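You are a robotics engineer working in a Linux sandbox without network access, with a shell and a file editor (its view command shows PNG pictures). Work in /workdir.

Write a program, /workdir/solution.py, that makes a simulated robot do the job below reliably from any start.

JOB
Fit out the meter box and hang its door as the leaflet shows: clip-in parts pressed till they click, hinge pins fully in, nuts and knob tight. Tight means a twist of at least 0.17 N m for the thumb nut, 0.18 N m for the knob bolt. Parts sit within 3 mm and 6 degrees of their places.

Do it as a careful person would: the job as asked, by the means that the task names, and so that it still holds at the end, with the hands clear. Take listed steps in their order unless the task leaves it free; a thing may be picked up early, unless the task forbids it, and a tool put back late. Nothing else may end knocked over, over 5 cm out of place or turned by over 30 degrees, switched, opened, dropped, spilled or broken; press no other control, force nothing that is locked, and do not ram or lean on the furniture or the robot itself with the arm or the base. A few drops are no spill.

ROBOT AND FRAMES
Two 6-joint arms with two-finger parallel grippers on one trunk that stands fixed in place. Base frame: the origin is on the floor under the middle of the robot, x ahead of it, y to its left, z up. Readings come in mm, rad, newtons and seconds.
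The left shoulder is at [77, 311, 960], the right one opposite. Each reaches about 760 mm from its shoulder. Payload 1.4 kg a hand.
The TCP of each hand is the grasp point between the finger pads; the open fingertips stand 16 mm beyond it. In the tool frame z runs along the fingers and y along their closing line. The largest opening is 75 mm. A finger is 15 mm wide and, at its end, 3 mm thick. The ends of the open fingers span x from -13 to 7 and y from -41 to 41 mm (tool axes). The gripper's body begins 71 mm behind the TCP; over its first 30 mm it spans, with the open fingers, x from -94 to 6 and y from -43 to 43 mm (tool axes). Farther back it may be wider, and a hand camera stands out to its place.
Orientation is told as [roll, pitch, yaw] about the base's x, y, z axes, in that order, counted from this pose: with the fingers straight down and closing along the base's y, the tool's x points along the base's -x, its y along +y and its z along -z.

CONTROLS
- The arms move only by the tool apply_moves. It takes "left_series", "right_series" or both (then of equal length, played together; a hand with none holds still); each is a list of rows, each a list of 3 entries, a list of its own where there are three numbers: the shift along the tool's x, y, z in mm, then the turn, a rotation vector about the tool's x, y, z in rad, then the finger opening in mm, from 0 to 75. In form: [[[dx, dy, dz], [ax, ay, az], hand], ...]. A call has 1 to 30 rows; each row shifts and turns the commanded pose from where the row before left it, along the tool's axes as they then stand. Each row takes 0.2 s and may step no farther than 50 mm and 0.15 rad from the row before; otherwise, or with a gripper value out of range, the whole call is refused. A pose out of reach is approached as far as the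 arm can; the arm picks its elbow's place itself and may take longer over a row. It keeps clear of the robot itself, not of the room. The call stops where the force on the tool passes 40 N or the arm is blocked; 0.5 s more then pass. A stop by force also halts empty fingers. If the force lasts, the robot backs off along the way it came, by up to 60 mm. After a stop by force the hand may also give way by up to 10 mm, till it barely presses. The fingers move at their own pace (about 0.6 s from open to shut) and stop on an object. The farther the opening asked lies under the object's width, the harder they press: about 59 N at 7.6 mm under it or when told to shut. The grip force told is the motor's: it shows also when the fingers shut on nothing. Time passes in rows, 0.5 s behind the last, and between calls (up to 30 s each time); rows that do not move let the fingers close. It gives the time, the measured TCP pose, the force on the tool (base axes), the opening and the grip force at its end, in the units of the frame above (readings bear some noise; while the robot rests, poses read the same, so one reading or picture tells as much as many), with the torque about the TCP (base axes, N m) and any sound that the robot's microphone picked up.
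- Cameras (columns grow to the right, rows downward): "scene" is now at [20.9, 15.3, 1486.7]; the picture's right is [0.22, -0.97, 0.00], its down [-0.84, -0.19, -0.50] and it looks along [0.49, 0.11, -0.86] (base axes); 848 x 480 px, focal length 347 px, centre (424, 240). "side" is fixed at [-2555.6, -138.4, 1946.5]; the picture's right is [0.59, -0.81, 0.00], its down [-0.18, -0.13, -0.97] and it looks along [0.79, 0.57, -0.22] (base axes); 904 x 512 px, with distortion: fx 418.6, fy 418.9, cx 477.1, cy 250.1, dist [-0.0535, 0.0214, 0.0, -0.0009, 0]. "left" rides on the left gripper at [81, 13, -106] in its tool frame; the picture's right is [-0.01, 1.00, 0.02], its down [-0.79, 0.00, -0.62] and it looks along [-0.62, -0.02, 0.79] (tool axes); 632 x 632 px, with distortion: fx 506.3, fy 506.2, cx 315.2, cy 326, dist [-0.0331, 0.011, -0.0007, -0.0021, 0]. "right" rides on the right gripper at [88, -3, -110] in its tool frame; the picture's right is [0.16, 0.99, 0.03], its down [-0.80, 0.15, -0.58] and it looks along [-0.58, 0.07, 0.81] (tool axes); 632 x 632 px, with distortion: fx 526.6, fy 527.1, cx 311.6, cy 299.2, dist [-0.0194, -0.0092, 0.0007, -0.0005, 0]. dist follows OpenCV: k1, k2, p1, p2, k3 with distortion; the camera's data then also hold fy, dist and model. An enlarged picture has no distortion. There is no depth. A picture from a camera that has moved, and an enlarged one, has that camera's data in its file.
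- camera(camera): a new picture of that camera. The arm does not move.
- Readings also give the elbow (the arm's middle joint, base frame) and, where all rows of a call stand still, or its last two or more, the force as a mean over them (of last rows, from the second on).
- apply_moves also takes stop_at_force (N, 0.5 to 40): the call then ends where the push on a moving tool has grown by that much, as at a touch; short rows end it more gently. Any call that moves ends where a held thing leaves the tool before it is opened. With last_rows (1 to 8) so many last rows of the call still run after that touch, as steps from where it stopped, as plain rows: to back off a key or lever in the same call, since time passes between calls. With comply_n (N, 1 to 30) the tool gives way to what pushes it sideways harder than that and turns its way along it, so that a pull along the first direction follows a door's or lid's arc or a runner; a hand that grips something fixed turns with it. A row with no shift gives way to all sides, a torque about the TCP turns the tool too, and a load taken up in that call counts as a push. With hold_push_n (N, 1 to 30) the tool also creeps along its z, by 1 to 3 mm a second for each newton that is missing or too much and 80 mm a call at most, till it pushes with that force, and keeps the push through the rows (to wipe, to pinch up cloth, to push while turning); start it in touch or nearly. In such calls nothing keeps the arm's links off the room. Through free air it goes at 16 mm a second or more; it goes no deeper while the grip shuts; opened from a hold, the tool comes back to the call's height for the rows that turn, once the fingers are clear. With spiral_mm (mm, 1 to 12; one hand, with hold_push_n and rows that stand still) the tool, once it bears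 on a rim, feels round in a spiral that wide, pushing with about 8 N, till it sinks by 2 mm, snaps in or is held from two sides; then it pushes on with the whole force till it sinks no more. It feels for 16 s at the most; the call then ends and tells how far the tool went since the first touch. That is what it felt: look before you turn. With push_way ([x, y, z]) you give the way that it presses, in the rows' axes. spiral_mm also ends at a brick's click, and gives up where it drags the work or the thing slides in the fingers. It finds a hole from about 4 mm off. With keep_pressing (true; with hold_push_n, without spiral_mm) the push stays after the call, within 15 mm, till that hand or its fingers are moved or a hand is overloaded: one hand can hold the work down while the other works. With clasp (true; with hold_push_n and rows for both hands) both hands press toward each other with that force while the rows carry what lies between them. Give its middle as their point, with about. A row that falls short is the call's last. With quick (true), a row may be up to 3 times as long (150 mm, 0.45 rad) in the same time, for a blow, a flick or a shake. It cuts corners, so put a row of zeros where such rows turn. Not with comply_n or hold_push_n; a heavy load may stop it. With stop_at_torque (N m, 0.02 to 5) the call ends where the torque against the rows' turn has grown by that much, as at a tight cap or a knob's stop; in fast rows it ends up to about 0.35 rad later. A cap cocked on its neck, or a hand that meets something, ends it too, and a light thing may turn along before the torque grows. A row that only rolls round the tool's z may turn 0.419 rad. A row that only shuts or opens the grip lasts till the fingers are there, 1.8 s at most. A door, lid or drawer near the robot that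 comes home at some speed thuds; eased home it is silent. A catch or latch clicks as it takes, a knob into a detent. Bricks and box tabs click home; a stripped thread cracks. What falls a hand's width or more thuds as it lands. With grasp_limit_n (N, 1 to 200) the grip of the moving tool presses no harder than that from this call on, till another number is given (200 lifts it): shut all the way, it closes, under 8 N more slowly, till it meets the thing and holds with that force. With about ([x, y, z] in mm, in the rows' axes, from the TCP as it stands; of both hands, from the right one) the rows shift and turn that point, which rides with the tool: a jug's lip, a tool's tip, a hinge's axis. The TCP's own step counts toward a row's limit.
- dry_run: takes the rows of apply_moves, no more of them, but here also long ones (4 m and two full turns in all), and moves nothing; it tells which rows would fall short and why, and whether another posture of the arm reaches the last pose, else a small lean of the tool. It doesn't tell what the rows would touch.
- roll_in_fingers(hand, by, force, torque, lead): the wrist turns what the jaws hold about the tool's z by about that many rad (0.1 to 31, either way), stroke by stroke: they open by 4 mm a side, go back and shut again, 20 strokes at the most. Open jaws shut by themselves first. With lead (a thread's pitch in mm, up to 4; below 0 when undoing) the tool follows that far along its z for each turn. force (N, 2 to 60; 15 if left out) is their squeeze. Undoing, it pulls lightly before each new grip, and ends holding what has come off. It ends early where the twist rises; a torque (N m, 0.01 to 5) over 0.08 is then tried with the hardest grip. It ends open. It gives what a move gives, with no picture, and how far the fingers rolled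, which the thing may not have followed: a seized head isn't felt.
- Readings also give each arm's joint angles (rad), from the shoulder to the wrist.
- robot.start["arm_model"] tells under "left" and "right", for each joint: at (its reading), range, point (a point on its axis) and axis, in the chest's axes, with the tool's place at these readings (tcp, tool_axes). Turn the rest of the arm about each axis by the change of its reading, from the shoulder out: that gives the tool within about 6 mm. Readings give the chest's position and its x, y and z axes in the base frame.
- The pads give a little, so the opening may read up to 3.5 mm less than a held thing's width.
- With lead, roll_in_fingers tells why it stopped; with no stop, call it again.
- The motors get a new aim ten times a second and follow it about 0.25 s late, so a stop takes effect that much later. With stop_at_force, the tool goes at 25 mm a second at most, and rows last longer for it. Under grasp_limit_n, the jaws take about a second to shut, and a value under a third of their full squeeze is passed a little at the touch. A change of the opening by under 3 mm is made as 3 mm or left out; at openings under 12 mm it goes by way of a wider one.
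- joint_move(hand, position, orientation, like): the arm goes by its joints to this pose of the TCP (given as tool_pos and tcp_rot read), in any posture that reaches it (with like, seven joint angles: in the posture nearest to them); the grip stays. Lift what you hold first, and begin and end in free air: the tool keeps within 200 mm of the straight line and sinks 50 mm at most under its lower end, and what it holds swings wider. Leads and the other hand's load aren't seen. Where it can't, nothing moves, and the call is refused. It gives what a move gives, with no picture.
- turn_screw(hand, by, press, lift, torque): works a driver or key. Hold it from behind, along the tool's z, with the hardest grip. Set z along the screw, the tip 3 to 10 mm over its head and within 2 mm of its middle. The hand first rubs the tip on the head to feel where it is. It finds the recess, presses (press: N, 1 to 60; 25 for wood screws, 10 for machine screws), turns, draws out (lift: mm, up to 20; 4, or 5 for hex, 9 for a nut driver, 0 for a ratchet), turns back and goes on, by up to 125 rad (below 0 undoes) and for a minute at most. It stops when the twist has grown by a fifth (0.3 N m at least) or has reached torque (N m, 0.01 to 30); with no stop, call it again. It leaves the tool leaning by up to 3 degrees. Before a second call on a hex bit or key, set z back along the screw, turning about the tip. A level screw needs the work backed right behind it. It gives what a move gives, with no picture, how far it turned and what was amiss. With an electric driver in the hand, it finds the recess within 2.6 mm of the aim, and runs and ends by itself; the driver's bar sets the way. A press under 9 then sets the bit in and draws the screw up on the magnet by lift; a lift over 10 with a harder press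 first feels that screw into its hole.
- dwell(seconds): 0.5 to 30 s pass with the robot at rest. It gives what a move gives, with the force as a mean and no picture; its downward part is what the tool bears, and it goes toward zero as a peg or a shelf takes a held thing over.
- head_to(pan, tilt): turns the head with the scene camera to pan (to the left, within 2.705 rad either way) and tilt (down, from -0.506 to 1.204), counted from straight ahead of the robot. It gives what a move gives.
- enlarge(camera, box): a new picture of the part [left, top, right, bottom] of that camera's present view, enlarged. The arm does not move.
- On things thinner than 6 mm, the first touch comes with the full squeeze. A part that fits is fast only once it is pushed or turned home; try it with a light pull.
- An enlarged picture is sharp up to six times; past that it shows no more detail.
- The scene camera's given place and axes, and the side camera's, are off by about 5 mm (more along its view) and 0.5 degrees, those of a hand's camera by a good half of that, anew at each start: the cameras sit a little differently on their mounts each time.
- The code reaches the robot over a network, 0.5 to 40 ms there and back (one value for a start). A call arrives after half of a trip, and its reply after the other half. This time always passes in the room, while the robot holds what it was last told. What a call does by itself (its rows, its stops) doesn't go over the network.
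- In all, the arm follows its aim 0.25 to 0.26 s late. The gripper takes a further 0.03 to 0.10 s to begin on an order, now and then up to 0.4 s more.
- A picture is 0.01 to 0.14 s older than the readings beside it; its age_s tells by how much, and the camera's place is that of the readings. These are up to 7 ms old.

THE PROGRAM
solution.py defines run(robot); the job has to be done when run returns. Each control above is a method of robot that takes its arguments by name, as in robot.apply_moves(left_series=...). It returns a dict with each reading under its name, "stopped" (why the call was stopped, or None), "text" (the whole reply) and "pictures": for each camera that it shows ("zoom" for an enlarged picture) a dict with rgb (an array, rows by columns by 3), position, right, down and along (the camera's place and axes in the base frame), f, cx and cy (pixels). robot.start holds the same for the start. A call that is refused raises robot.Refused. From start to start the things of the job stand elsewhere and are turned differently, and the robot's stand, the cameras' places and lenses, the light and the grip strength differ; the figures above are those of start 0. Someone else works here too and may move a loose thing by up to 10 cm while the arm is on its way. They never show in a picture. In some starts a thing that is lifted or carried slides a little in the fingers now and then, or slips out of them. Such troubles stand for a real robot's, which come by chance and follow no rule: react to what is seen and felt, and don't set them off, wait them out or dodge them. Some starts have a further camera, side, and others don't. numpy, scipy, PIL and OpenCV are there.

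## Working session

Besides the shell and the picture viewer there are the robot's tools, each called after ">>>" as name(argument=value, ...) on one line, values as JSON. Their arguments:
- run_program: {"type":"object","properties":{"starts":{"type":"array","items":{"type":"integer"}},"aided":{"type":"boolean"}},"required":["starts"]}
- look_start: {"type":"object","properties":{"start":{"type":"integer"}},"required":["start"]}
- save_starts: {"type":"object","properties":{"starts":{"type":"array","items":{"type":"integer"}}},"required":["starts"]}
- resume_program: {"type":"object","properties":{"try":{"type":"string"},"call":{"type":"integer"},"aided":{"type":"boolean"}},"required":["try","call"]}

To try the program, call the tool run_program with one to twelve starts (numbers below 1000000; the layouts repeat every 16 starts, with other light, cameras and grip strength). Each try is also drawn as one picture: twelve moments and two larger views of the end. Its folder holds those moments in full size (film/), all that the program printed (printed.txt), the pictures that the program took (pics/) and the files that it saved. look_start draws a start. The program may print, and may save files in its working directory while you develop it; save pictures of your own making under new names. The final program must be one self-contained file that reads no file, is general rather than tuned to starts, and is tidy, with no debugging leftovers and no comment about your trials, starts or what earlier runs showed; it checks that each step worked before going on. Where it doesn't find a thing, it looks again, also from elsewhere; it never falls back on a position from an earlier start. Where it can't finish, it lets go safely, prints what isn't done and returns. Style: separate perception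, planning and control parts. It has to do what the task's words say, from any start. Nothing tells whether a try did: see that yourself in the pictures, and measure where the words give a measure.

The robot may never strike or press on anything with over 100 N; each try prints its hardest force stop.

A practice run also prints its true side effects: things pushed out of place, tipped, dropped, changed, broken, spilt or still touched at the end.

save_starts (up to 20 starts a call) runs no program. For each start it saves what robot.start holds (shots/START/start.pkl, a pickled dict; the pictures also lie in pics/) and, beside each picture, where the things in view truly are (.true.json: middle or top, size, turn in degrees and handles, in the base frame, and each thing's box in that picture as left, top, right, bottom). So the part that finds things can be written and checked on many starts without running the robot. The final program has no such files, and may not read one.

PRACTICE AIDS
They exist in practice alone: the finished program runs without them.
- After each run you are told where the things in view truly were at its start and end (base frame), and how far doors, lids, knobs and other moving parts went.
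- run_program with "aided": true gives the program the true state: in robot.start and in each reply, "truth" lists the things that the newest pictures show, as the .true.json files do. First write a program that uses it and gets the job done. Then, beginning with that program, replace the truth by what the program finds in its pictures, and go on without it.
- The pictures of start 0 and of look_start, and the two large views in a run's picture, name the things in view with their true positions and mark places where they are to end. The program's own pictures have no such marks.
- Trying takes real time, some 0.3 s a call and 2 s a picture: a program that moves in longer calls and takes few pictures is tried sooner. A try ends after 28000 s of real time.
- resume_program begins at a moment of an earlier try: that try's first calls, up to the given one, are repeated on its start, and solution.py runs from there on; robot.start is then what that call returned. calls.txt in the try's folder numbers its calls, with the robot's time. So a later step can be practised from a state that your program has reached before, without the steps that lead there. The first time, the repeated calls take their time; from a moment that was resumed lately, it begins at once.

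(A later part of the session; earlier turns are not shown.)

```bash
cd /workdir && cat src/f_world.py
```

```text
# ======================================================================================
# Perception, part 4: the state of the bench.
# ======================================================================================

HEAD_PAN, HEAD_TILT, TILE = 0.08, 0.92, np.array([159, 90])
SURE, LIKELY, POSSIBLE = 0.2, 0.1, -0.03
KIT = ((DOOR, 1), (FUSE_BOARD, 1), (METER, 1), (WINDOW, 1), (KNOB, 1), (SWITCH, 1), (COVER, 1), (CARRIER, 3), (LINK, 1),
       (CABLE_GROMMET, 2), (EARTH_GROMMET, 1), (NUT, 2), (PIN, 2))


class Trouble(Exception):
    """Something was not found, or an action did not come out as it should."""


class Stuck(Trouble):
    """A part could not be lifted."""


class Part:
    """One part of the kit: where it is (None while that is not known) and the step that has fitted it, if any.

    It is `elusive` from a fall or a vain look on, till it is seen from close by. `trace` is where it was last known
    to be, `blanks` are the spots where it was then sought in vain, and `hunch` is the best doubtful guess at it.
    """

    def __init__(self, kind):
        self.kind, self.failed_grasps, self.elusive, self.blanks = kind, [], False, []
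        self.body = self.fitted = self.trace = self.hunch = None

    def lose(self):
        self.body, self.trace, self.hunch = None, self.trace if self.elusive else self.body, None

    def settle(self, body):
        self.body, self.elusive, self.blanks = body, False, []

    def doubt(self, body):
        """How much it speaks against a guess that it lies far from the trace, or at a blank."""
        far = ramp(norm((body.middle - self.trace.middle)[:2]), 130, 350) if self.trace else 0
        return 0.15 * far + 0.2 * sum(norm(body.middle - blank) < 20 for blank in self.blanks)


def jig_of(box):
    """The box, and the board and the pins' rack that it is joined to."""
    return [box, Body(BOARD, box.pose, box.scale), Body(RACK_SHAPE, box.pose, box.scale)]


def fit_jig(view, box, across, along, lean, turn):
    """Fits the jig to a view, given the doubts across and along the line of sight and about the level and upright axes."""
    doubt = spread([across, across, along], 0, frame(Y, box.middle - view.eye)) + spread(0, [lean, lean, turn])
    return align([view], jig_of(box), doubt, limit=1200)


def guess_box(view):
    """Where the box most likely stands in a view of the whole bench."""
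    places = itertools.product(range(450, 771, 80), range(-240, 321, 80), range(-105, -74, 5))
    hits = [slide(view, Body(BOX, pose((x, y, 765), rot(Z * yaw * DEG)), 0.96), 14) for x, y, yaw in places]
    boxes = [box.at(shifted(box.pose, farther * unit(box.middle - view.eye)))
             for _, box in sorted(hits, key=lambda hit: -hit[0])[:6] for farther in (-50, -25, 0, 25, 50)]
    fit, box = max(((fit_jig(view, box, 5, 14, 0.01, 0.04), box) for box in boxes), key=lambda pair: pair[0].score)
    return box.at(fit.motion @ box.pose)


class World:
    """Keeps track of the box on its board and of the parts, by the head's and the hands' cameras."""

    def __init__(self, robot):
        self.robot, self.parts, self.home, self.greys = robot, [], None, {}
        start = robot.start
        self.calibration = Calibration({
            hand: inverse(pose_from_reading(start[hand + "_tool_pos"], start[hand + "_tcp_rot"]))
            @ camera_pose(start["pictures"][hand]) for hand in HANDS})

    @property
    def box(self):
        return self.calibration.box

    @property
    def jig(self):
        return jig_of(self.box)

    def bodies(self, *without):
        return self.jig + [part.body for part in self.parts if part.body and part not in without]

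    def relief(self, *without):
        return bench_relief(self.home, self.bodies(*without))

    def whole_view(self):
        return View(self.robot.camera(camera="scene")["pictures"]["scene"])

    def scene_view(self, points):
        """A sharp view from the head of the region round some points."""
        pixels = self.overview.project(points)
        low, high = np.clip([pixels.min(0) - 6, pixels.max(0) + 6], 0, self.overview.size)
        counts = np.maximum(np.ceil((high - low) / (TILE - 1)), 1).astype(int)
        first = np.clip((low + high - counts * (TILE - 1)) / 2, 0, None).astype(int)
        corners = [np.minimum(first + index * (TILE - 1), self.overview.size - TILE) for index in np.ndindex(*counts)]
        tiles = [self.robot.enlarge(camera="scene", box=[*c.tolist(), *(c + TILE).tolist()]) for c in corners]
        return View(stitch([tile["pictures"]["zoom"] for tile in tiles]), self.calibration.mount("scene"))

    def hand_view(self, arm):
        reply = self.robot.camera(camera=arm.hand)
        picture = reply["pictures"][arm.hand]
        arm.listen(reply)
        arm.note_pose(camera_pose(picture) @ inverse(self.calibration.mounts[arm.hand]))
        view = View(picture, arm.tool @ self.calibration.mount(arm.hand))
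        view.blockers = [Body(gripper_shape(round(arm.width)), arm.tool)] + ([arm.held] if arm.part else [])
        return view

    def find_box(self):
        """Turns the head to the bench and finds the box."""
        for pan, tilt in ((0, 0), (0.12, -0.05), (-0.12, 0.05)):
            self.robot.head_to(pan=HEAD_PAN + pan, tilt=HEAD_TILT + tilt)
            view = self.overview = self.whole_view()
            self.calibration.mounts["scene"] = view.pose
            box = self.calibration.box = guess_box(view)
            sharp = self.scene_view(self.jig[1].corners)
            box = box.at(fit_jig(sharp.reduced(2), box, 1.5, 5, 0.008, 0.004).motion @ box.pose)
            fit = fit_jig(sharp, box, 2, 2, 0.004, 0.004)
            if fit.score > 0.3:
                twist = pose_twist(fit.motion @ box.pose @ inverse(self.box.pose), fit.pivot)
                fit = Fit(twist, fit.pivot, fit.score, fit.information, fit.samples)
                return self.calibration.learn(self._among_jig("scene"), sharp, fit, spread(0.3, 0.001))
        raise Trouble("the box was not found")

    def _among_jig(self, camera, arm=None):
        """A function that gives a camera's pose among the jig's bodies as they now stand, by the filter's state."""
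        then = self.box

        def place():
            now, eye = self.box, (arm.tool if arm else np.eye(4)) @ self.calibration.mount(camera)
            return then.place(pose(now.local(eye[:3, 3]), now.pose[:3, :3].T @ eye[:3, :3]))

        return place

    def sight_fingers(self, arm, view):
        """Learns from the empty fingers' outline how the camera sits on the hand."""
        view = copy.copy(view)
        view.pose, view.blockers = self.calibration.mount(arm.hand), []
        return self.calibration.observe(lambda: self.calibration.mount(arm.hand), view,
                                        [Body(gripper_shape(round(arm.width, 1)), np.eye(4))], np.zeros(3),
                                        spread(0.3, 0.01), 0.35)

    def sight(self, arm, view, pivot, least=0.3):
        """Learns from the things in a hand's view where the hand is. Tells whether they were recognised."""
        self.calibration.wander(arm.hand, 30)
        camera = self._among_jig(arm.hand, arm)
        view.move_to(camera())
        firm, loose = self._firm_and_loose()
        return self.calibration.observe(camera, view, firm, pivot, spread(0.15, 0.001), least, loose).score >= least

    def sight_part(self, arm, view, part):
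        """Corrects a lying part's place, and the hand's height over it, from a view. Tells whether it was there."""
        body, near = part.body, [other for other in self.bodies(part) if other.distance(part.body.middle) < 200]
        turn = min(3.0 / body.radius, 0.1)
        doubt, least = spread([2.2, 2.2, 0.5], [0.25 * turn, 0.25 * turn, 0.8 * turn]), part.kind.least_score
        eye = view.pose
        fit = self.calibration.observe(self._among_jig(arm.hand, arm), view, [body], body.middle, doubt, least, near)
        if fit.score >= least:
            twist = pose_twist(view.pose @ inverse(eye) @ fit.motion, body.middle)
            twist = np.linalg.solve(fit.information + np.linalg.inv(doubt @ doubt.T), fit.information @ twist)
            part.body = body.at(twist_pose(twist, body.middle) @ body.pose)
        return fit.score >= least

    def sight_depth(self, view, part, axis=Z):
        """Corrects how deep a part sits in its seat. Tells whether it is seen there, or None if the seat is hidden."""
        doubt = spread([0.8, 0.8, 2.5], [0.005, 0.005, 0.22 if part.kind.round else 0.005], frame(X + Y, axis))
        fit = align([view], [part.body], doubt, None, self.bodies(part))
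        if fit.samples < 25:
            return None
        if fit.score > part.kind.least_score:
            part.body = part.body.at(shifted(part.body.pose, axis * (fit.twist[:3] @ axis)))
        return fit.score > part.kind.least_score

    def sight_load(self, arm, view, doubt):
        """Corrects how a part sits in the fingers: by about the doubt, or farther if it has plainly slid.

        Tells whether the view, as far as it shows the part, agrees.
        """
        tool, held, least = arm.tool, arm.held, arm.part.kind.least_score
        view = copy.copy(view)
        view.blockers = view.blockers[:1]

        def fit_within(shift):
            across = spread([shift, min(shift, 0.6), 0.15 * shift ** 2], 0, frame(tool[:3, 1], held.middle - view.eye))
            pivoting = min(shift / (400 if arm.part.kind is PIN else min(held.radius, 22)), 0.12)
            turn = spread(0, np.minimum(pivoting * np.array([0.5, 1, 0.5]), [0.012, 1, 0.012]), tool)
            return align([view], [held], across + turn, apply(tool, PAD_MIDDLE), self.bodies(), 200)

        near, far = fit_within(doubt), fit_within(4.0)
        fit = near if near.score > max(least, far.score - (0.2 if doubt < 1 else 0.12)) else far
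        if fit.score > least and near.samples > 40:
            place = inverse(tool) @ fit.motion @ held.pose
            aside = apply(place, arm.pinched)[1]
            arm.load = held.at(shifted(place, (np.clip(aside, -1, 1) - aside) * Y))
        return fit.score > least or near.samples <= 40

    def sight_slant(self, arm):
        """Corrects from the head how a held pin slants toward the hand's camera, which that camera can't tell."""
        tool, held, (firm, loose) = arm.tool, arm.held, self._firm_and_loose()
        view = self.scene_view(held.corners)
        view.blockers = [Body(gripper_shape(round(arm.width)), tool)]
        view.pose = inverse(align([view], firm, spread([0.8, 0.8, 0], 0), held.middle, loose + [held]).motion) @ view.pose
        sight = frame(tool[:3, 1], held.middle - apply(tool, arm.chain.camera))
        doubt = spread([0.2, 0.2, 1.2], 0, sight) + spread(0, [0, 0.06, 0], tool)
        fit = align([view], [held], doubt, apply(tool, PAD_MIDDLE), self.bodies(), 200)
        if fit.score > 0.3 and fit.samples > 50:
            arm.load = held.at(inverse(tool) @ fit.motion @ held.pose)

    def take_stock(self):
        """Fixes the box's place as known and finds all the parts."""
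        self.calibration.settle("box", "scene")
        box = self.home = self.box
        self.overview.pose = self.calibration.mount("scene")
        self.parts = [Part(kind) for kind, count in KIT for _ in range(count)]
        for part, place in zip((part for part in self.parts if part.kind in (KNOB, PIN)), (KNOB_IN_RACK, *PINS_IN_RACK)):
            part.body = Body(part.kind.shape, box.place(place), box.scale)
        self.survey()

    def move_jig(self, motion):
        """Notes that the board has slid, with all that is on it."""
        self.calibration.box = self.box.at(motion @ self.box.pose)
        for part in self.parts:
            part.body = part.body and part.body.at(motion @ part.body.pose)

    def track_jig(self, doubt=3.0):
        """Finds from the head how far the board has slid, unless a large part that has fallen hides the box."""
        def found(share):
            firm, loose = self._firm_and_loose()
            level = spread([share, min(share, 15), 0], [0, 0, min(share, 20) / 250])
            fit = (align_widely(view, firm, level, self.box.middle, loose) if share > 5
                   else align([view], firm, level, self.box.middle, loose, limit=1200))
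            if fit.score > 0.3:
                self.move_jig(twist_pose(fit.twist * [1, 1, 0, 0, 0, 1], fit.pivot))
            return fit.score > 0.3

        for doubt in (doubt, 50.0):
            view = self.scene_view(self.jig[1].corners if doubt > 5 else self.box.corners)
            if found(doubt) and (doubt <= 5 or found(2.0)):
                return
        if all(part.body for part in self.parts if part.kind.large):
            raise Trouble("the box is not seen where it should be")

    def _firm_and_loose(self):
        return (self.jig + [part.body for part in self.parts if part.body and part.fitted],
                [part.body for part in self.parts if part.body and not part.fitted])

    def finder(self, view, camera):
        return Finder(view, self.box, self.home, self.greys[camera])

    def note_grey(self, view, camera):
        """Notes, from a view of the empty box, how steel looks to a camera."""
        pixels = view.project(self.box.world(np.random.default_rng(0).uniform(BOX.low, BOX.high, (400, 3))))
        seen = view.shows(pixels)
        for body in view.blockers:
            seen &= ~body.hides(view.at_height(pixels, self.box.pose[2, 3]), view.eye)
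        if camera not in self.greys and seen.sum() > 100:
            self.greys[camera] = np.median(view.rgb[tuple(pixels[seen, ::-1].astype(int).T)], axis=0)

    def survey(self):
        """Looks over the whole bench for the parts whose place is not known, or that have left it."""
        area = rectangle(2 * BENCH_HALF, (BENCH_FRONT - 10, BOARD_Y[1] + 70), BOARD_TOP)
        view = self.scene_view(np.vstack([self.box.world(area), self.home.world(area)]))
        self.note_grey(view, "scene")
        finder, earlier = self.finder(view, "scene"), collections.defaultdict(list)
        for part in self.parts:
            if part.body and not part.fitted:
                guess = finder.recheck(part.kind, part.body, self.bodies(part))
                part.body = guess.body
                if guess.score < part.kind.least_score + SURE:
                    part.lose()
                    earlier[part.kind].append(guess)
        for margin in (SURE, POSSIBLE):
            self.find_missing(finder, margin, earlier)

    def find_missing(self, finder, margin=LIKELY, earlier=None):
        """Takes the guesses for missing parts whose score lies by a margin over the least one."""
        for kind in dict.fromkeys(part.kind for part in self.parts if not part.body):
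            missing = [part for part in self.parts if part.kind is kind and not part.body]
            ground = self.relief(*(part for part in self.parts if not (part.fitted or part.kind.large)))
            guesses = finder.find(kind, missing, self.bodies(), ground, earlier[kind] if earlier else ())
            for part, guess in zip(sorted(missing, key=lambda part: part.elusive), guesses):
                if guess.score > kind.least_score + (max(margin, LIKELY) if part.elusive else margin):
                    part.body = guess.body
                elif guess.score > (part.hunch.score if part.hunch else 0.1):
                    part.hunch = guess
```

```bash
cd /workdir && cat src/d_fitting.py
```

```text
# ======================================================================================
# Perception, part 1: fitting solid models to the edges in pictures.
# ======================================================================================

DIRECTIONS, NEAREST = 8, 110.0


class View:
    """A picture without distortion, with the pose of its camera (x right, y down, z ahead)."""

    def __init__(self, picture, place=None):
        self.rgb, self.f = picture["rgb"], float(picture["f"])
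        self.centre = np.array([picture["cx"], picture["cy"]]) - 0.5
        self.size = np.array(self.rgb.shape[1::-1])
        if picture.get("dist") is not None:
            wanted = np.array([[self.f, 0, self.centre[0]], [0, self.f, self.centre[1]], [0, 0, 1]])
            lens = wanted.copy()
            lens[1, 1] = picture["fy"]
            maps = cv2.initUndistortRectifyMap(lens, np.array(picture["dist"], float), None, wanted,
                                               self.rgb.shape[1::-1], cv2.CV_32FC1)
            self.rgb = cv2.remap(self.rgb, *maps, cv2.INTER_CUBIC, borderMode=cv2.BORDER_REPLICATE)
        self.pose = camera_pose(picture) if place is None else place
        self.blockers = []

    @property
    def eye(self):
        return self.pose[:3, 3]

    def move_to(self, place):
        """Corrects the camera's pose; what rides with the camera goes along."""
        motion, self.pose = place @ inverse(self.pose), place
        self.blockers = [body.at(motion @ body.pose) for body in self.blockers]

    def project(self, points):
        local = (np.asarray(points, float) - self.eye) @ self.pose[:3, :3]
        return local[..., :2] / np.maximum(local[..., 2:], 1e-3) * self.f + self.centre

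    def ray(self, pixel):
        flat = (np.asarray(pixel, float) - self.centre) / self.f
        return unit(np.concatenate([flat, np.ones_like(flat[..., :1])], -1)) @ self.pose[:3, :3].T

    def at_height(self, pixel, z):
        """Where a pixel's ray comes down to a height; far away if it does not point down."""
        ray = self.ray(pixel)
        return self.eye + ray * (z - self.eye[2]) / np.minimum(ray[..., 2:], -0.02)

    def shows(self, pixels, border=4):
        return ((pixels > border) & (pixels < self.size - 1 - border)).all(-1)

    def pixels_per_mm(self, point):
        return self.f / max((point - self.eye) @ self.pose[:3, 2], NEAREST)

    def area(self, body):
        return cv2.contourArea(cv2.convexHull(self.project(body.corners).astype(np.float32)))

    def reduced(self, factor):
        size = self.size // factor
        rgb = cv2.resize(self.rgb[:size[1] * factor, :size[0] * factor], size.tolist(), interpolation=cv2.INTER_AREA)
        cx, cy = (self.centre + 0.5) / factor
        return View({"rgb": rgb, "f": self.f / factor, "cx": cx, "cy": cy}, self.pose)

    def tensor(self):
        """Products of the colour gradient's components, relative to the brightness round about."""
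        image = cv2.GaussianBlur(self.rgb.astype(np.float32), (0, 0), 0.7)
        gx, gy = cv2.Sobel(image, -1, 1, 0, scale=0.125), cv2.Sobel(image, -1, 0, 1, scale=0.125)
        total = np.ones((1, 3))
        light = (cv2.blur(cv2.transform(image, total / 3), (25, 25)) + 30) ** 2
        return cv2.merge([cv2.transform(p, total) / light for p in (gx * gx, gx * gy, gy * gy)])

    def edge_maps(self):
        """For each of a few directions: how good an edge of that direction lies close to each pixel."""
        maps = []
        for angle in np.arange(DIRECTIONS) * math.pi / DIRECTIONS:
            c, s = math.cos(angle), math.sin(angle)
            across = cv2.transform(self.tensor, 5 * np.array([[c * c, 2 * c * s, s * s]]) - [4, 0, 4])
            strength = np.maximum(np.sqrt(np.maximum(across, 0)) - 0.01, 0)
            maps.append(cv2.GaussianBlur(cv2.dilate(strength / (strength + 0.04), None), (0, 0), 0.8))
        return np.array(maps) - 0.5 * np.mean(maps, 0)

    def edge_profiles(self, pixels, normals, reach):
        """Along each normal, pixel by pixel: how good an edge peaks there (0 to 1), and its exact offset."""
        steps = np.arange(-reach - 1, reach + 2, dtype=np.float32)
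        tangents = normals[:, ::-1] * [1, -1]
        line = pixels[:, None] + normals[:, None] * steps[:, None]
        t = sum(cv2.remap(self.tensor, (line + side * tangents[:, None]).astype(np.float32), None,
                          cv2.INTER_LINEAR, borderMode=cv2.BORDER_REPLICATE) for side in (-2, 0, 2)) / 3
        nx, ny = normals[:, :1].astype(np.float32), normals[:, 1:].astype(np.float32)
        across = np.maximum(t[..., 0] * nx * nx + 2 * t[..., 1] * nx * ny + t[..., 2] * ny * ny, 0)
        strength = np.sqrt(np.maximum(across - 5 * (t[..., 0] + t[..., 2] - across), 0))[:, 1:-1]
        slope = np.sqrt(across)
        before, here, after = slope[:, :-2], slope[:, 1:-1], slope[:, 2:]
        peak = (here > before) & (here >= after)
        offsets = steps[1:-1] + peak * 0.5 * (before - after) / np.minimum(before - 2 * here + after, -1e-9)
        strength = np.maximum(strength - 0.004, 0)
        rival = ndimage.maximum_filter1d(here, 9, axis=1)
        return peak * strength / (0.7 * strength + 0.3 * rival + 0.025), offsets


def camera_pose(picture):
    u, _, vt = np.linalg.svd(np.column_stack([picture["right"], picture["down"], picture["along"]]))
    return pose(picture["position"], u @ vt)


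def stitch(pictures):
    """Joins enlarged pictures of one camera into one."""
    f = min(p["f"] for p in pictures)
    centres = [np.array([p["cx"], p["cy"]]) for p in pictures]
    low = np.min([-c * f / p["f"] for p, c in zip(pictures, centres)], 0)
    high = np.max([(p["rgb"].shape[1::-1] - c) * f / p["f"] for p, c in zip(pictures, centres)], 0)
    width, height = np.rint(high - low).astype(int).tolist()
    canvas = np.zeros((height, width, 3), np.uint8)
    for picture, centre in zip(pictures, centres):
        k = f / picture["f"]
        matrix = np.column_stack([k * np.eye(2), k * (-0.5 - centre) - low - 0.5])
        padded = cv2.copyMakeBorder(picture["rgb"], 1, 1, 1, 1, cv2.BORDER_REPLICATE)
        cv2.warpAffine(padded, matrix, (width, height), canvas, borderMode=cv2.BORDER_TRANSPARENT)
    return {**pictures[0], "rgb": canvas, "f": f, "cx": -low[0], "cy": -low[1]}


def spread(shift, turn, axes=None):
    """Square root of a pose's covariance, from its deviations along and about three axes."""
    axes = np.eye(3) if axes is None else axes[:3, :3]
    matrix = np.zeros((6, 6))
    matrix[:3, :3], matrix[3:, 3:] = axes * shift, axes * turn
    return matrix


def twist_pose(twist, pivot):
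    """The motion that turns about the pivot by the twist's last three numbers and shifts by its first three."""
    return shifted(turned(np.eye(4), twist[3:], pivot), twist[:3])


def pose_twist(motion, pivot):
    return np.concatenate([apply(motion, pivot) - pivot, rotvec(motion)])


class EdgeSet:
    """The edge samples of some bodies that one view should show, and how they move with a twist."""

    def __init__(self, view, bodies, blockers, pivot, limit):
        found = [np.zeros((0, 8))]
        for number, body in enumerate(bodies):
            index, points, weights = body.visible_edges(view.eye)
            tangents = body.shape.tangents[index] @ body.pose[:3, :3].T
            found.append(np.column_stack([points, tangents, weights, np.full(len(index), number)]))
        found = np.vstack(found)
        found = found[view.shows(view.project(found[:, :3]))]
        found = found[thin_out(len(found), 2 * limit)]
        for number, other in enumerate([*bodies, *blockers, *view.blockers]):
            found = found[(found[:, 7] == number) | ~other.hides(found[:, :3], view.eye)]
        found = found[thin_out(len(found), limit)]
        self.points, self.weights = found[:, :3], found[:, 6]
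        self.pixels = view.project(self.points)
        self.normals = unit(view.project(self.points + 0.1 * found[:, 3:6]) - self.pixels)[:, ::-1] * [-1, 1]
        local = (self.points - view.eye) @ view.pose[:3, :3]
        depth = -np.sum(self.normals * local[:, :2], 1) / local[:, 2]
        gain = (np.column_stack([self.normals, depth]) * view.f / local[:, 2:]) @ view.pose[:3, :3].T
        self.slopes = np.hstack([gain, cross(self.points - pivot, gain)])


def thin_out(count, limit):
    return np.arange(count) if count <= limit else np.linspace(0, count - 1, limit).astype(int)


class Fit:
    """What `align` found: the motion, the share of edges that agree, and the information about the twist."""

    def __init__(self, twist, pivot, score, information, samples):
        self.twist, self.pivot, self.motion = twist, pivot, twist_pose(twist, pivot)
        self.score, self.information, self.samples = score, information, samples


def _attraction(quality, offsets, width):
    """For each place on each profile: the pull of the best edge near by, and that edge's offset."""
    pull, target = np.zeros_like(quality), offsets.copy()
    count = quality.shape[1]
    reach = min(int(2.2 * width) + 1, count - 1)
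    for step in range(-reach, reach + 1):
        source, here = slice(max(step, 0), count + min(step, 0)), slice(max(-step, 0), count + min(-step, 0))
        candidate = quality[:, source] * np.float32(math.exp(-0.5 * (step / width) ** 2))
        np.copyto(target[:, here], offsets[:, source], where=candidate > pull[:, here])
        np.maximum(pull[:, here], candidate, out=pull[:, here])
    return pull, target


def _descend(slopes, weights, quality, offsets, centre, tries, widths):
    """Iterated edge matching from many first guesses at once, on the linearised problem."""
    count, size = slopes.shape
    reach = quality.shape[1] // 2
    rows = np.arange(count) * quality.shape[1] + reach
    products = (slopes[:, :, None] * slopes[:, None, :]).reshape(count, -1)
    for width in widths:
        pull, target = _attraction(quality, offsets, width)
        for _ in range(3):
            where = rows + np.clip(np.rint(tries @ slopes.T), -reach, reach).astype(int)
            gain = pull.ravel()[where] * (weights * min(1.0, 60 / weights.sum()) / width ** 2)
            matrix = (gain @ products).reshape(-1, size, size) + np.eye(size)
            tries = np.linalg.solve(matrix, ((gain * target.ravel()[where]) @ slopes - centre)[..., None])[..., 0]
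        where = rows + np.clip(np.rint(tries @ slopes.T), -reach, reach).astype(int)
        agreement = pull.ravel()[where] * weights
        merit = agreement.sum(1) / weights.sum() - 0.003 * np.sum((tries + centre) ** 2, 1)
        order = np.argsort(-merit)[:max(1, len(tries) // 2)]
        tries = tries[order]
    return tries[0], agreement[order[0]]


def align(views, bodies, uncertainty, pivot=None, blockers=(), tries=120, limit=500):
    """Finds the one rigid motion of the bodies that lays their edges on those in the views.

    `uncertainty` (6 x n, see `spread`) tells how far the twist about the pivot may be from zero.
    """
    pivot = bodies[0].middle if pivot is None else pivot
    random = np.random.default_rng(0)
    state = np.zeros(uncertainty.shape[1])
    for scatter, count in ((1.2, tries), (0.3, tries // 4), (0.0, 1)):
        motion = twist_pose(uncertainty @ state, pivot)
        moved = [body.at(motion @ body.pose) for body in bodies]
        sets = [EdgeSet(view, moved, blockers, apply(motion, pivot), limit if count == 1 else limit // 2)
                for view in views]
        slopes, weights = np.vstack([s.slopes for s in sets]), np.concatenate([s.weights for s in sets])
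        if weights.sum() < 5:
            return Fit(np.zeros(6), pivot, 0.0, np.zeros((6, 6)), 0)
        wander = scatter * float(np.percentile(np.linalg.norm(slopes @ uncertainty, axis=1), 80))
        reach = int(min(2.5 * wander + 6, 150))
        profiles = [view.edge_profiles(s.pixels, s.normals, reach) for view, s in zip(views, sets) if len(s.pixels)]
        guesses = scatter * random.standard_normal((max(count, 1), len(state)))
        guesses[0] = 0
        widths = [w for w in (12.0, 6.0, 3.0) if w < wander] + [1.8, 1.2]
        step, agreement = _descend(slopes @ uncertainty, weights, np.vstack([p[0] for p in profiles]),
                                   np.vstack([p[1] for p in profiles]), state, guesses, widths)
        state += step
    information = slopes.T @ (slopes * agreement[:, None]) * min(1.0, 60 / weights.sum())
    return Fit(uncertainty @ state, pivot, float(agreement.sum() / weights.sum()), information, len(weights))



def align_widely(view, bodies, uncertainty, pivot, blockers=()):
    """`align` for a large uncertainty: first on a reduced picture, from several starting places."""
    random, coarse = np.random.default_rng(0), view.reduced(2)
    best, best_score = np.eye(4), -1.0
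    for attempt in range(10):
        start = twist_pose(uncertainty @ random.standard_normal(uncertainty.shape[1]) * 0.5 * (attempt > 0), pivot)
        for share in (0.7, 0.25):
            fit = align([coarse], [body.at(start @ body.pose) for body in bodies], share * uncertainty, pivot, blockers, 300)
            start = fit.motion @ start
        if fit.score > best_score:
            best, best_score = start, fit.score
        if best_score > 0.5:
            break
    fit = align([view], [body.at(best @ body.pose) for body in bodies], spread(2.0, 0.008), apply(best, pivot), blockers)
    return Fit(pose_twist(fit.motion @ best, pivot), pivot, fit.score, fit.information, fit.samples)


def slide(view, body, reach):
    """Slides a body level, by up to `reach` pixels, to where its edges agree best: the score and the body."""
    index, points, weights = body.visible_edges(view.eye, 160)
    pixels = view.project(points)
    along = view.project(points + 0.1 * body.shape.tangents[index] @ body.pose[:3, :3].T) - pixels
    direction = np.rint(np.arctan2(along[:, 0], -along[:, 1]) * DIRECTIONS / math.pi).astype(int) % DIRECTIONS
    inside = view.shows(pixels, reach)
    column, row = np.rint(pixels[inside] - reach).astype(int).T
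    windows = np.lib.stride_tricks.sliding_window_view(view.edge_maps, (2 * reach + 1,) * 2, (1, 2))
    scores = np.tensordot(weights[inside].astype(np.float32), windows[direction[inside], row, column], 1)
    shift = np.array(np.unravel_index(scores.argmax(), scores.shape))[::-1] - reach
    middle = view.at_height(view.project(body.middle) + shift, body.middle[2])
    return float(scores.max() / weights.sum()), body.at(shifted(body.pose, middle - body.middle))
```

```bash
cd /workdir && cat src/e_recognise.py
```

```text
# ======================================================================================
# Perception, part 2: finding the loose parts by colour and outline.
# ======================================================================================

SMALL = 62.0
LOOK_ALIKE = {"black": ("black", "grey", "iron", "hole", "ink"), "grey": ("black", "grey", "iron", "hole", "ink", "steel"),
              "white": ("white", "ivory", "steel"), "steel": ("white", "ivory", "steel")}


def ramp(value, none, full):
    return np.clip((value - none) / (full - none), 0, 1)


def surroundings(values):
    """The median over a wide area round each pixel, for values between -3 and 3."""
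    levels = np.clip(128 + 40 * values[::4, ::4], 0, 255).astype(np.uint8)
    return (cv2.resize(cv2.medianBlur(levels, 31), values.shape[::-1]).astype(np.float32) - 128) / 40


def colour_maps(view, grey):
    """For each of the kit's colours, how well each pixel has it; `grey` is how steel looks."""
    red, green, blue = cv2.split(np.log((view.rgb + np.float32(8)) / (grey + 8).astype(np.float32)))
    redness, yellowness, light = red - green, green - blue, green - surroundings(green)
    tint, golden = np.hypot(redness, yellowness), yellowness - np.maximum(surroundings(yellowness), 0.25)
    glint = ramp(light, 0.25, 0.5) * ramp(green, 0.5, 0.7) * ramp(yellowness, 0.1, 0.2)
    maps = {"black": ramp(light, -0.25, -0.55) * ramp(tint, 0.28, 0.14),
            "grey": ramp(tint, 0.24, 0.13) * ramp(light, 0.4, 0.1),
            "white": ramp(tint, 0.2, 0.11) * ramp(green, -0.5, 0.2),
            "steel": ramp(tint, 0.2, 0.11) * ramp(green, -1.0, -0.3),
            "green": ramp(redness, -0.15, -0.35),
            "yellow": ramp(golden, 0.25, 0.5) * ramp(green, -0.6, 0.0),
            "brass": np.maximum(ramp(golden, 0.1, 0.3) * ramp(redness, -0.15, 0.0), glint),
            "brown": ramp(redness, 0.15, 0.28) * ramp(green, -0.25, -0.5)}
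    return {**maps, "ivory": maps["white"], "iron": maps["black"]}


def silhouette(view, bodies):
    mask = np.zeros(view.size[::-1], np.uint8)
    for _, corners in layers(bodies):
        paint(mask, view.project(corners), 1)
    return mask


Guess = collections.namedtuple("Guess", "score body leaning doubt")


def best_first(guesses):
    return sorted(guesses, key=lambda guess: -guess.score)


class Finder:
    """Looks for parts in one view; `home` is where the box first stood on the bench."""

    def __init__(self, view, box, home, grey):
        self.view, self.box, self.home, self.ground = view, box, home, None
        self.coarse, self.coarser = view.reduced(2), view.reduced(6)
        self.colours = colour_maps(self.coarse, grey)

    def find(self, kind, parts, known, ground, earlier=()):
        """The best guesses, new or earlier ones, for some missing parts of a kind that lie on a relief."""
        self.ground, count = ground, len(parts)
        fallen = [self._settled(part.trace, -Z) for part in parts if part.trace]
        fallen = [body for body in fallen if self.view.shows(self.view.project(body.middle))]
        spots = [*(body.world(kind.shape.centroid) for body in fallen), *self._spots(kind, 2 * count + 7, known)]
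        guesses = [guess for spot in spots for guess in self._guesses(kind, spot)]
        guesses = best_first(guesses)[:8 + 6 * count]
        guesses = [guess for guess in guesses if guess.score > 0.35 * guesses[0].score]
        guesses = [self.refine(kind, guess, known) for guess in guesses + [Guess(0, body, True, 0.04) for body in fallen]]
        found = []
        for guess in best_first(guess._replace(score=guess.score - min(part.doubt(guess.body) for part in parts))
                                for guess in [*guesses, *earlier]):
            if len(found) < count and self._covered(guess.body, [other.body for other in found]) < 0.3:
                found.append(guess)
        return found

    def refine(self, kind, guess, known):
        """Fits a guess to the sharp picture, keeping it on the ground."""
        body = guess.body
        turn = min(2.5 / body.radius, 0.14)
        lean = max(turn, 0.1 * (not kind.large)) if guess.leaning else 0.004
        near = [other for other in known if other.distance(body.middle) < body.radius + 40]
        stages = [(self.view, share * spread([1.5, 1.5, 0.5], [lean, lean, turn]), 40) for share in (1.0, 0.3)]
        if kind.large and guess.leaning:
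            shares = (self.coarser, 1.0), (self.coarser, 0.6), (self.coarse, 0.4), (self.coarse, 0.3), (self.view, 0.15)
            stages[:1] = [(view, share * spread(9, [0.12, 0.12, 0.07]), 200) for view, share in shares]
        for view, doubt, tries in stages:
            fit = align([view], [body], doubt, None, near, tries)
            body = self._settled(body.at(fit.motion @ body.pose), body.middle - self.view.eye)
        score = fit.score * self._size_credit(body) * self._colour_share(kind, body, near)
        return guess._replace(score=score - guess.doubt - 0.12 * self._topples(body), body=body)

    def recheck(self, kind, body, known):
        """The guess that a part is still where it was; this is taken as sure if it would be hidden there."""
        turn = min(1.5 / body.radius, 0.08)
        doubt = spread([2.0, 2.0, 0.5], 0) + spread(0, [turn, turn, 0.25 if kind.round else turn], body.pose)
        fit = align([self.view], [body], doubt, None, known, 60)
        score = fit.score * (0.8 + 0.3 * self._colour_share(kind, body.at(fit.motion @ body.pose)))
        spin = pose(rotation=rot(Z * (fit.twist[3:] @ body.pose[:3, 2]) * kind.round))
        return Guess(1.0 if fit.samples < 25 else score * ramp(norm(fit.twist[:3]), 12, 4), body.at(body.pose @ spin), False, 0)

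    def _bench_mask(self, beyond):
        """Which pixels of the coarse view show the board or the bench, up to some way beyond the board's back."""
        pixels = np.moveaxis(np.indices(self.coarser.size[::-1])[::-1], 0, -1)
        points = self.coarser.at_height(pixels.reshape(-1, 2), self.box.world((0, 0, BOARD_TOP))[2])
        mask = np.zeros(len(points), bool)
        for body, half, front in ((self.box, BOARD_X[1] + 15, BOARD_Y[0] - 15), (self.home, BENCH_HALF, BENCH_FRONT - 10)):
            x, y, _ = body.local(points).T
            mask |= (np.abs(x) < half) & (y > front) & (y < BOARD_Y[1] + beyond)
        for body in self.view.blockers:
            mask &= ~body.hides(points, self.view.eye)
        return cv2.resize(mask.reshape(pixels.shape[:2]).astype(np.float32), self.coarse.size.tolist())

    def _spots(self, kind, count, known):
        """Points just over the ground about which there is much of the kind's colour, and no known thing to account for it."""
        view, free = self.coarse, self._bench_mask(60 * kind.large)
        alike = LOOK_ALIKE.get(kind.colour, (kind.colour,))
        for item, corners in layers([body for body in known if body.radius > SMALL], True):
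            if item.colour != "wood":
                paint(free, view.project(corners), 0.3 * (item.colour not in alike))
        free *= 1 - cv2.dilate(silhouette(view, [body for body in known if body.radius <= SMALL]), None)
        middle = view.at_height(view.size * [0.5, 0.4], self.box.pose[2, 3])
        size = max(np.sort(kind.shape.high - kind.shape.low)[1] * self.box.scale * view.pixels_per_mm(middle), 10)
        amount = self.colours[kind.colour] * free
        amount = cv2.blur(cv2.blur(amount, (int(size),) * 2), (7, 7)) - 0.6 * cv2.blur(amount, (int(3 * size),) * 2)
        enough = max(0.04, 0.2 * amount.max())
        for _ in range(count):
            _, most, _, site = cv2.minMaxLoc(amount)
            if most > enough:
                ray = view.at_height(np.array(site, float), self.ground.bench + np.arange(110, 5, -2.0)[:, None])
                yield ray[np.argmax(ray[:, 2] < np.maximum(self.ground.height(ray, -6), self.ground.bench) + 9)]
                cv2.circle(amount, site, int(0.7 * size), 0.0, -1)

    def _guesses(self, kind, spot):
        """The likeliest few ways in which a part might lie at a spot."""
        view, radius = self.coarser if kind.large else self.coarse, kind.shape.radius * self.box.scale

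        def attempt(middle, rotation, reach, leaning, doubt):
            body = Body(kind.shape, pose(middle - rotation @ kind.shape.centroid * self.box.scale, rotation), self.box.scale)
            score, body = slide(view, body, math.ceil(reach * view.pixels_per_mm(spot)))
            return Guess(score * self._size_credit(body) - doubt / 2, body, leaning, doubt)

        guesses = best_first(attempt(spot, rotation, 5 + 0.3 * radius, leaning, doubt)
                             for rotation, leaning, doubt in self._attitudes(kind, spot, radius))
        best = [guess for guess in guesses if not guess.leaning][:5]
        for guess in [guess for guess in guesses if guess.leaning][:3]:
            for turn in itertools.product((0.25, 0.25, 0.12), (X, -X, Y, -Y, Z, -Z)):
                rotation = rot(turn[0] * turn[1] * (0.2 if kind.large else 1)) @ guess.body.pose[:3, :3]
                guess = best_first([guess, attempt(guess.body.world(kind.shape.centroid), rotation, 3, True, guess.doubt)])[0]
            best.append(guess)
        return [guess._replace(score=guess.score * self._colour_share(kind, guess.body)) for guess in best]

    def _attitudes(self, kind, spot, radius):
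        """Each way of lying flat, and of leaning where the ground has a step, with how unlikely it is."""
        ring = circle(1.0, 0.0, sides=48)
        heights = self.ground.height(spot + (radius + 12) * ring)
        axis = cross(unit((heights - heights.mean()) @ ring), Z)
        leans = (0.0, *kind.leans) if np.ptp(heights) > 5 else (0.0,)
        steps = 2 * round(min(max(0.9 * radius, 18), 72) / 2)
        for lean, (rank, rest) in itertools.product(leans, enumerate(kind.rests)):
            folds = len(kind.alike) if abs(rest[2, 2]) > 0.9 else 1
            doubt = 0.04 * (lean != 0) + 0.06 * (rank > 1 and not kind.round)
            count = 1 if folds >= 12 else max(math.ceil(steps / folds), 5)
            for turn in np.linspace(0, 2 * math.pi / folds, count, endpoint=False):
                yield rot(lean * axis) @ rot(turn * Z) @ rest, lean != 0, doubt

    def _settled(self, body, ray):
        """The body moved along a ray to the lowest place where it is not sunk in the ground."""
        points = body.world(body.shape.points[thin_out(len(body.shape.points), 300)])
        shifts = np.arange(body.corners[:, 2].min() - self.ground.bench, -110, -0.5)[:, None] * ray / -ray[2]
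        moved = points + shifts[:, None]
        sunk = (self.ground.height(moved, -2) - moved[..., 2]).max(1)
        first = np.argmax(sunk < 0.5)
        return body.at(shifted(body.pose, shifts[first] + np.clip(sunk[first], 0, 0.5) * ray / ray[2]))

    def _topples(self, body):
        """From 0, where the body's middle lies over what bears it, to 1, where it lies well outside."""
        points = body.world(body.shape.points)
        gaps = points[:, 2] - self.ground.height(points, 2)
        feet = cv2.convexHull(points[gaps < max(gaps.min(), 0) + 2, :2].astype(np.float32))
        return float(ramp(-cv2.pointPolygonTest(feet, body.world(body.shape.centroid)[:2].tolist(), True), 1, 3))

    def _size_credit(self, body):
        """Favours a guess that accounts for more of the picture."""
        _, width, length = np.sort(body.shape.high - body.shape.low) * body.scale * self.view.pixels_per_mm(body.middle)
        return min(self.view.area(body) / (width * length), 1.0) ** 0.3

    def _patch(self, body):
        """The window of the coarse view round a body, and its corner."""
        pixels = self.coarse.project(body.corners)
        low = np.clip(pixels.min(0) - 6, 0, self.coarse.size - 2).astype(int)
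        high = np.clip(pixels.max(0) + 7, low + 1, self.coarse.size).astype(int)
        return (slice(low[1], high[1]), slice(low[0], high[0])), low

    def _colour_share(self, kind, body, others=()):
        """How well the colours bear a guess out: right ones inside, others round it, shade in holes, no second part."""
        window, corner = self._patch(body)
        names, light = ["outside", "any", "hole", *self.colours], self.coarse.rgb[window][..., 1] + 8.0
        labels = np.zeros(light.shape, np.uint8)
        for item, corners in layers([body], True):
            if isinstance(item, Piece) or body.pose[:3, :3] @ item.normal @ (self.view.eye - corners[0]) > 0:
                paint(labels, self.coarse.project(corners) - corner, names.index(item.colour) if item.colour in names else 1)
        right = sum(self.colours[names[k]][window][labels == k].sum() for k in np.unique(labels) if k > 2)
        ring = (cv2.dilate(labels, None, iterations=4) > 0) & (cv2.dilate(labels, None) == 0)
        spill = self.colours[kind.colour][window][ring].sum() / max(ring.sum(), 1)
        glare = light[labels == 2].mean() / light[labels > 0].mean() if kind.round and (labels == 2).any() else 0
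        taken = self._covered(body, [other for other in others if other.radius <= SMALL])
        return float(ramp(right / max((labels > 2).sum(), 1), 0, 0.65) * (1 - 0.7 * spill) * ramp(taken, 0.7, 0.25)
                     * (1 - 0.4 * ramp(glare, 0.98, 1.12)))

    def _covered(self, body, others):
        if not others:
            return 0.0
        own = silhouette(self.coarse, [body])
        return np.count_nonzero(own & silhouette(self.coarse, others)) / max(np.count_nonzero(own), 1)
```

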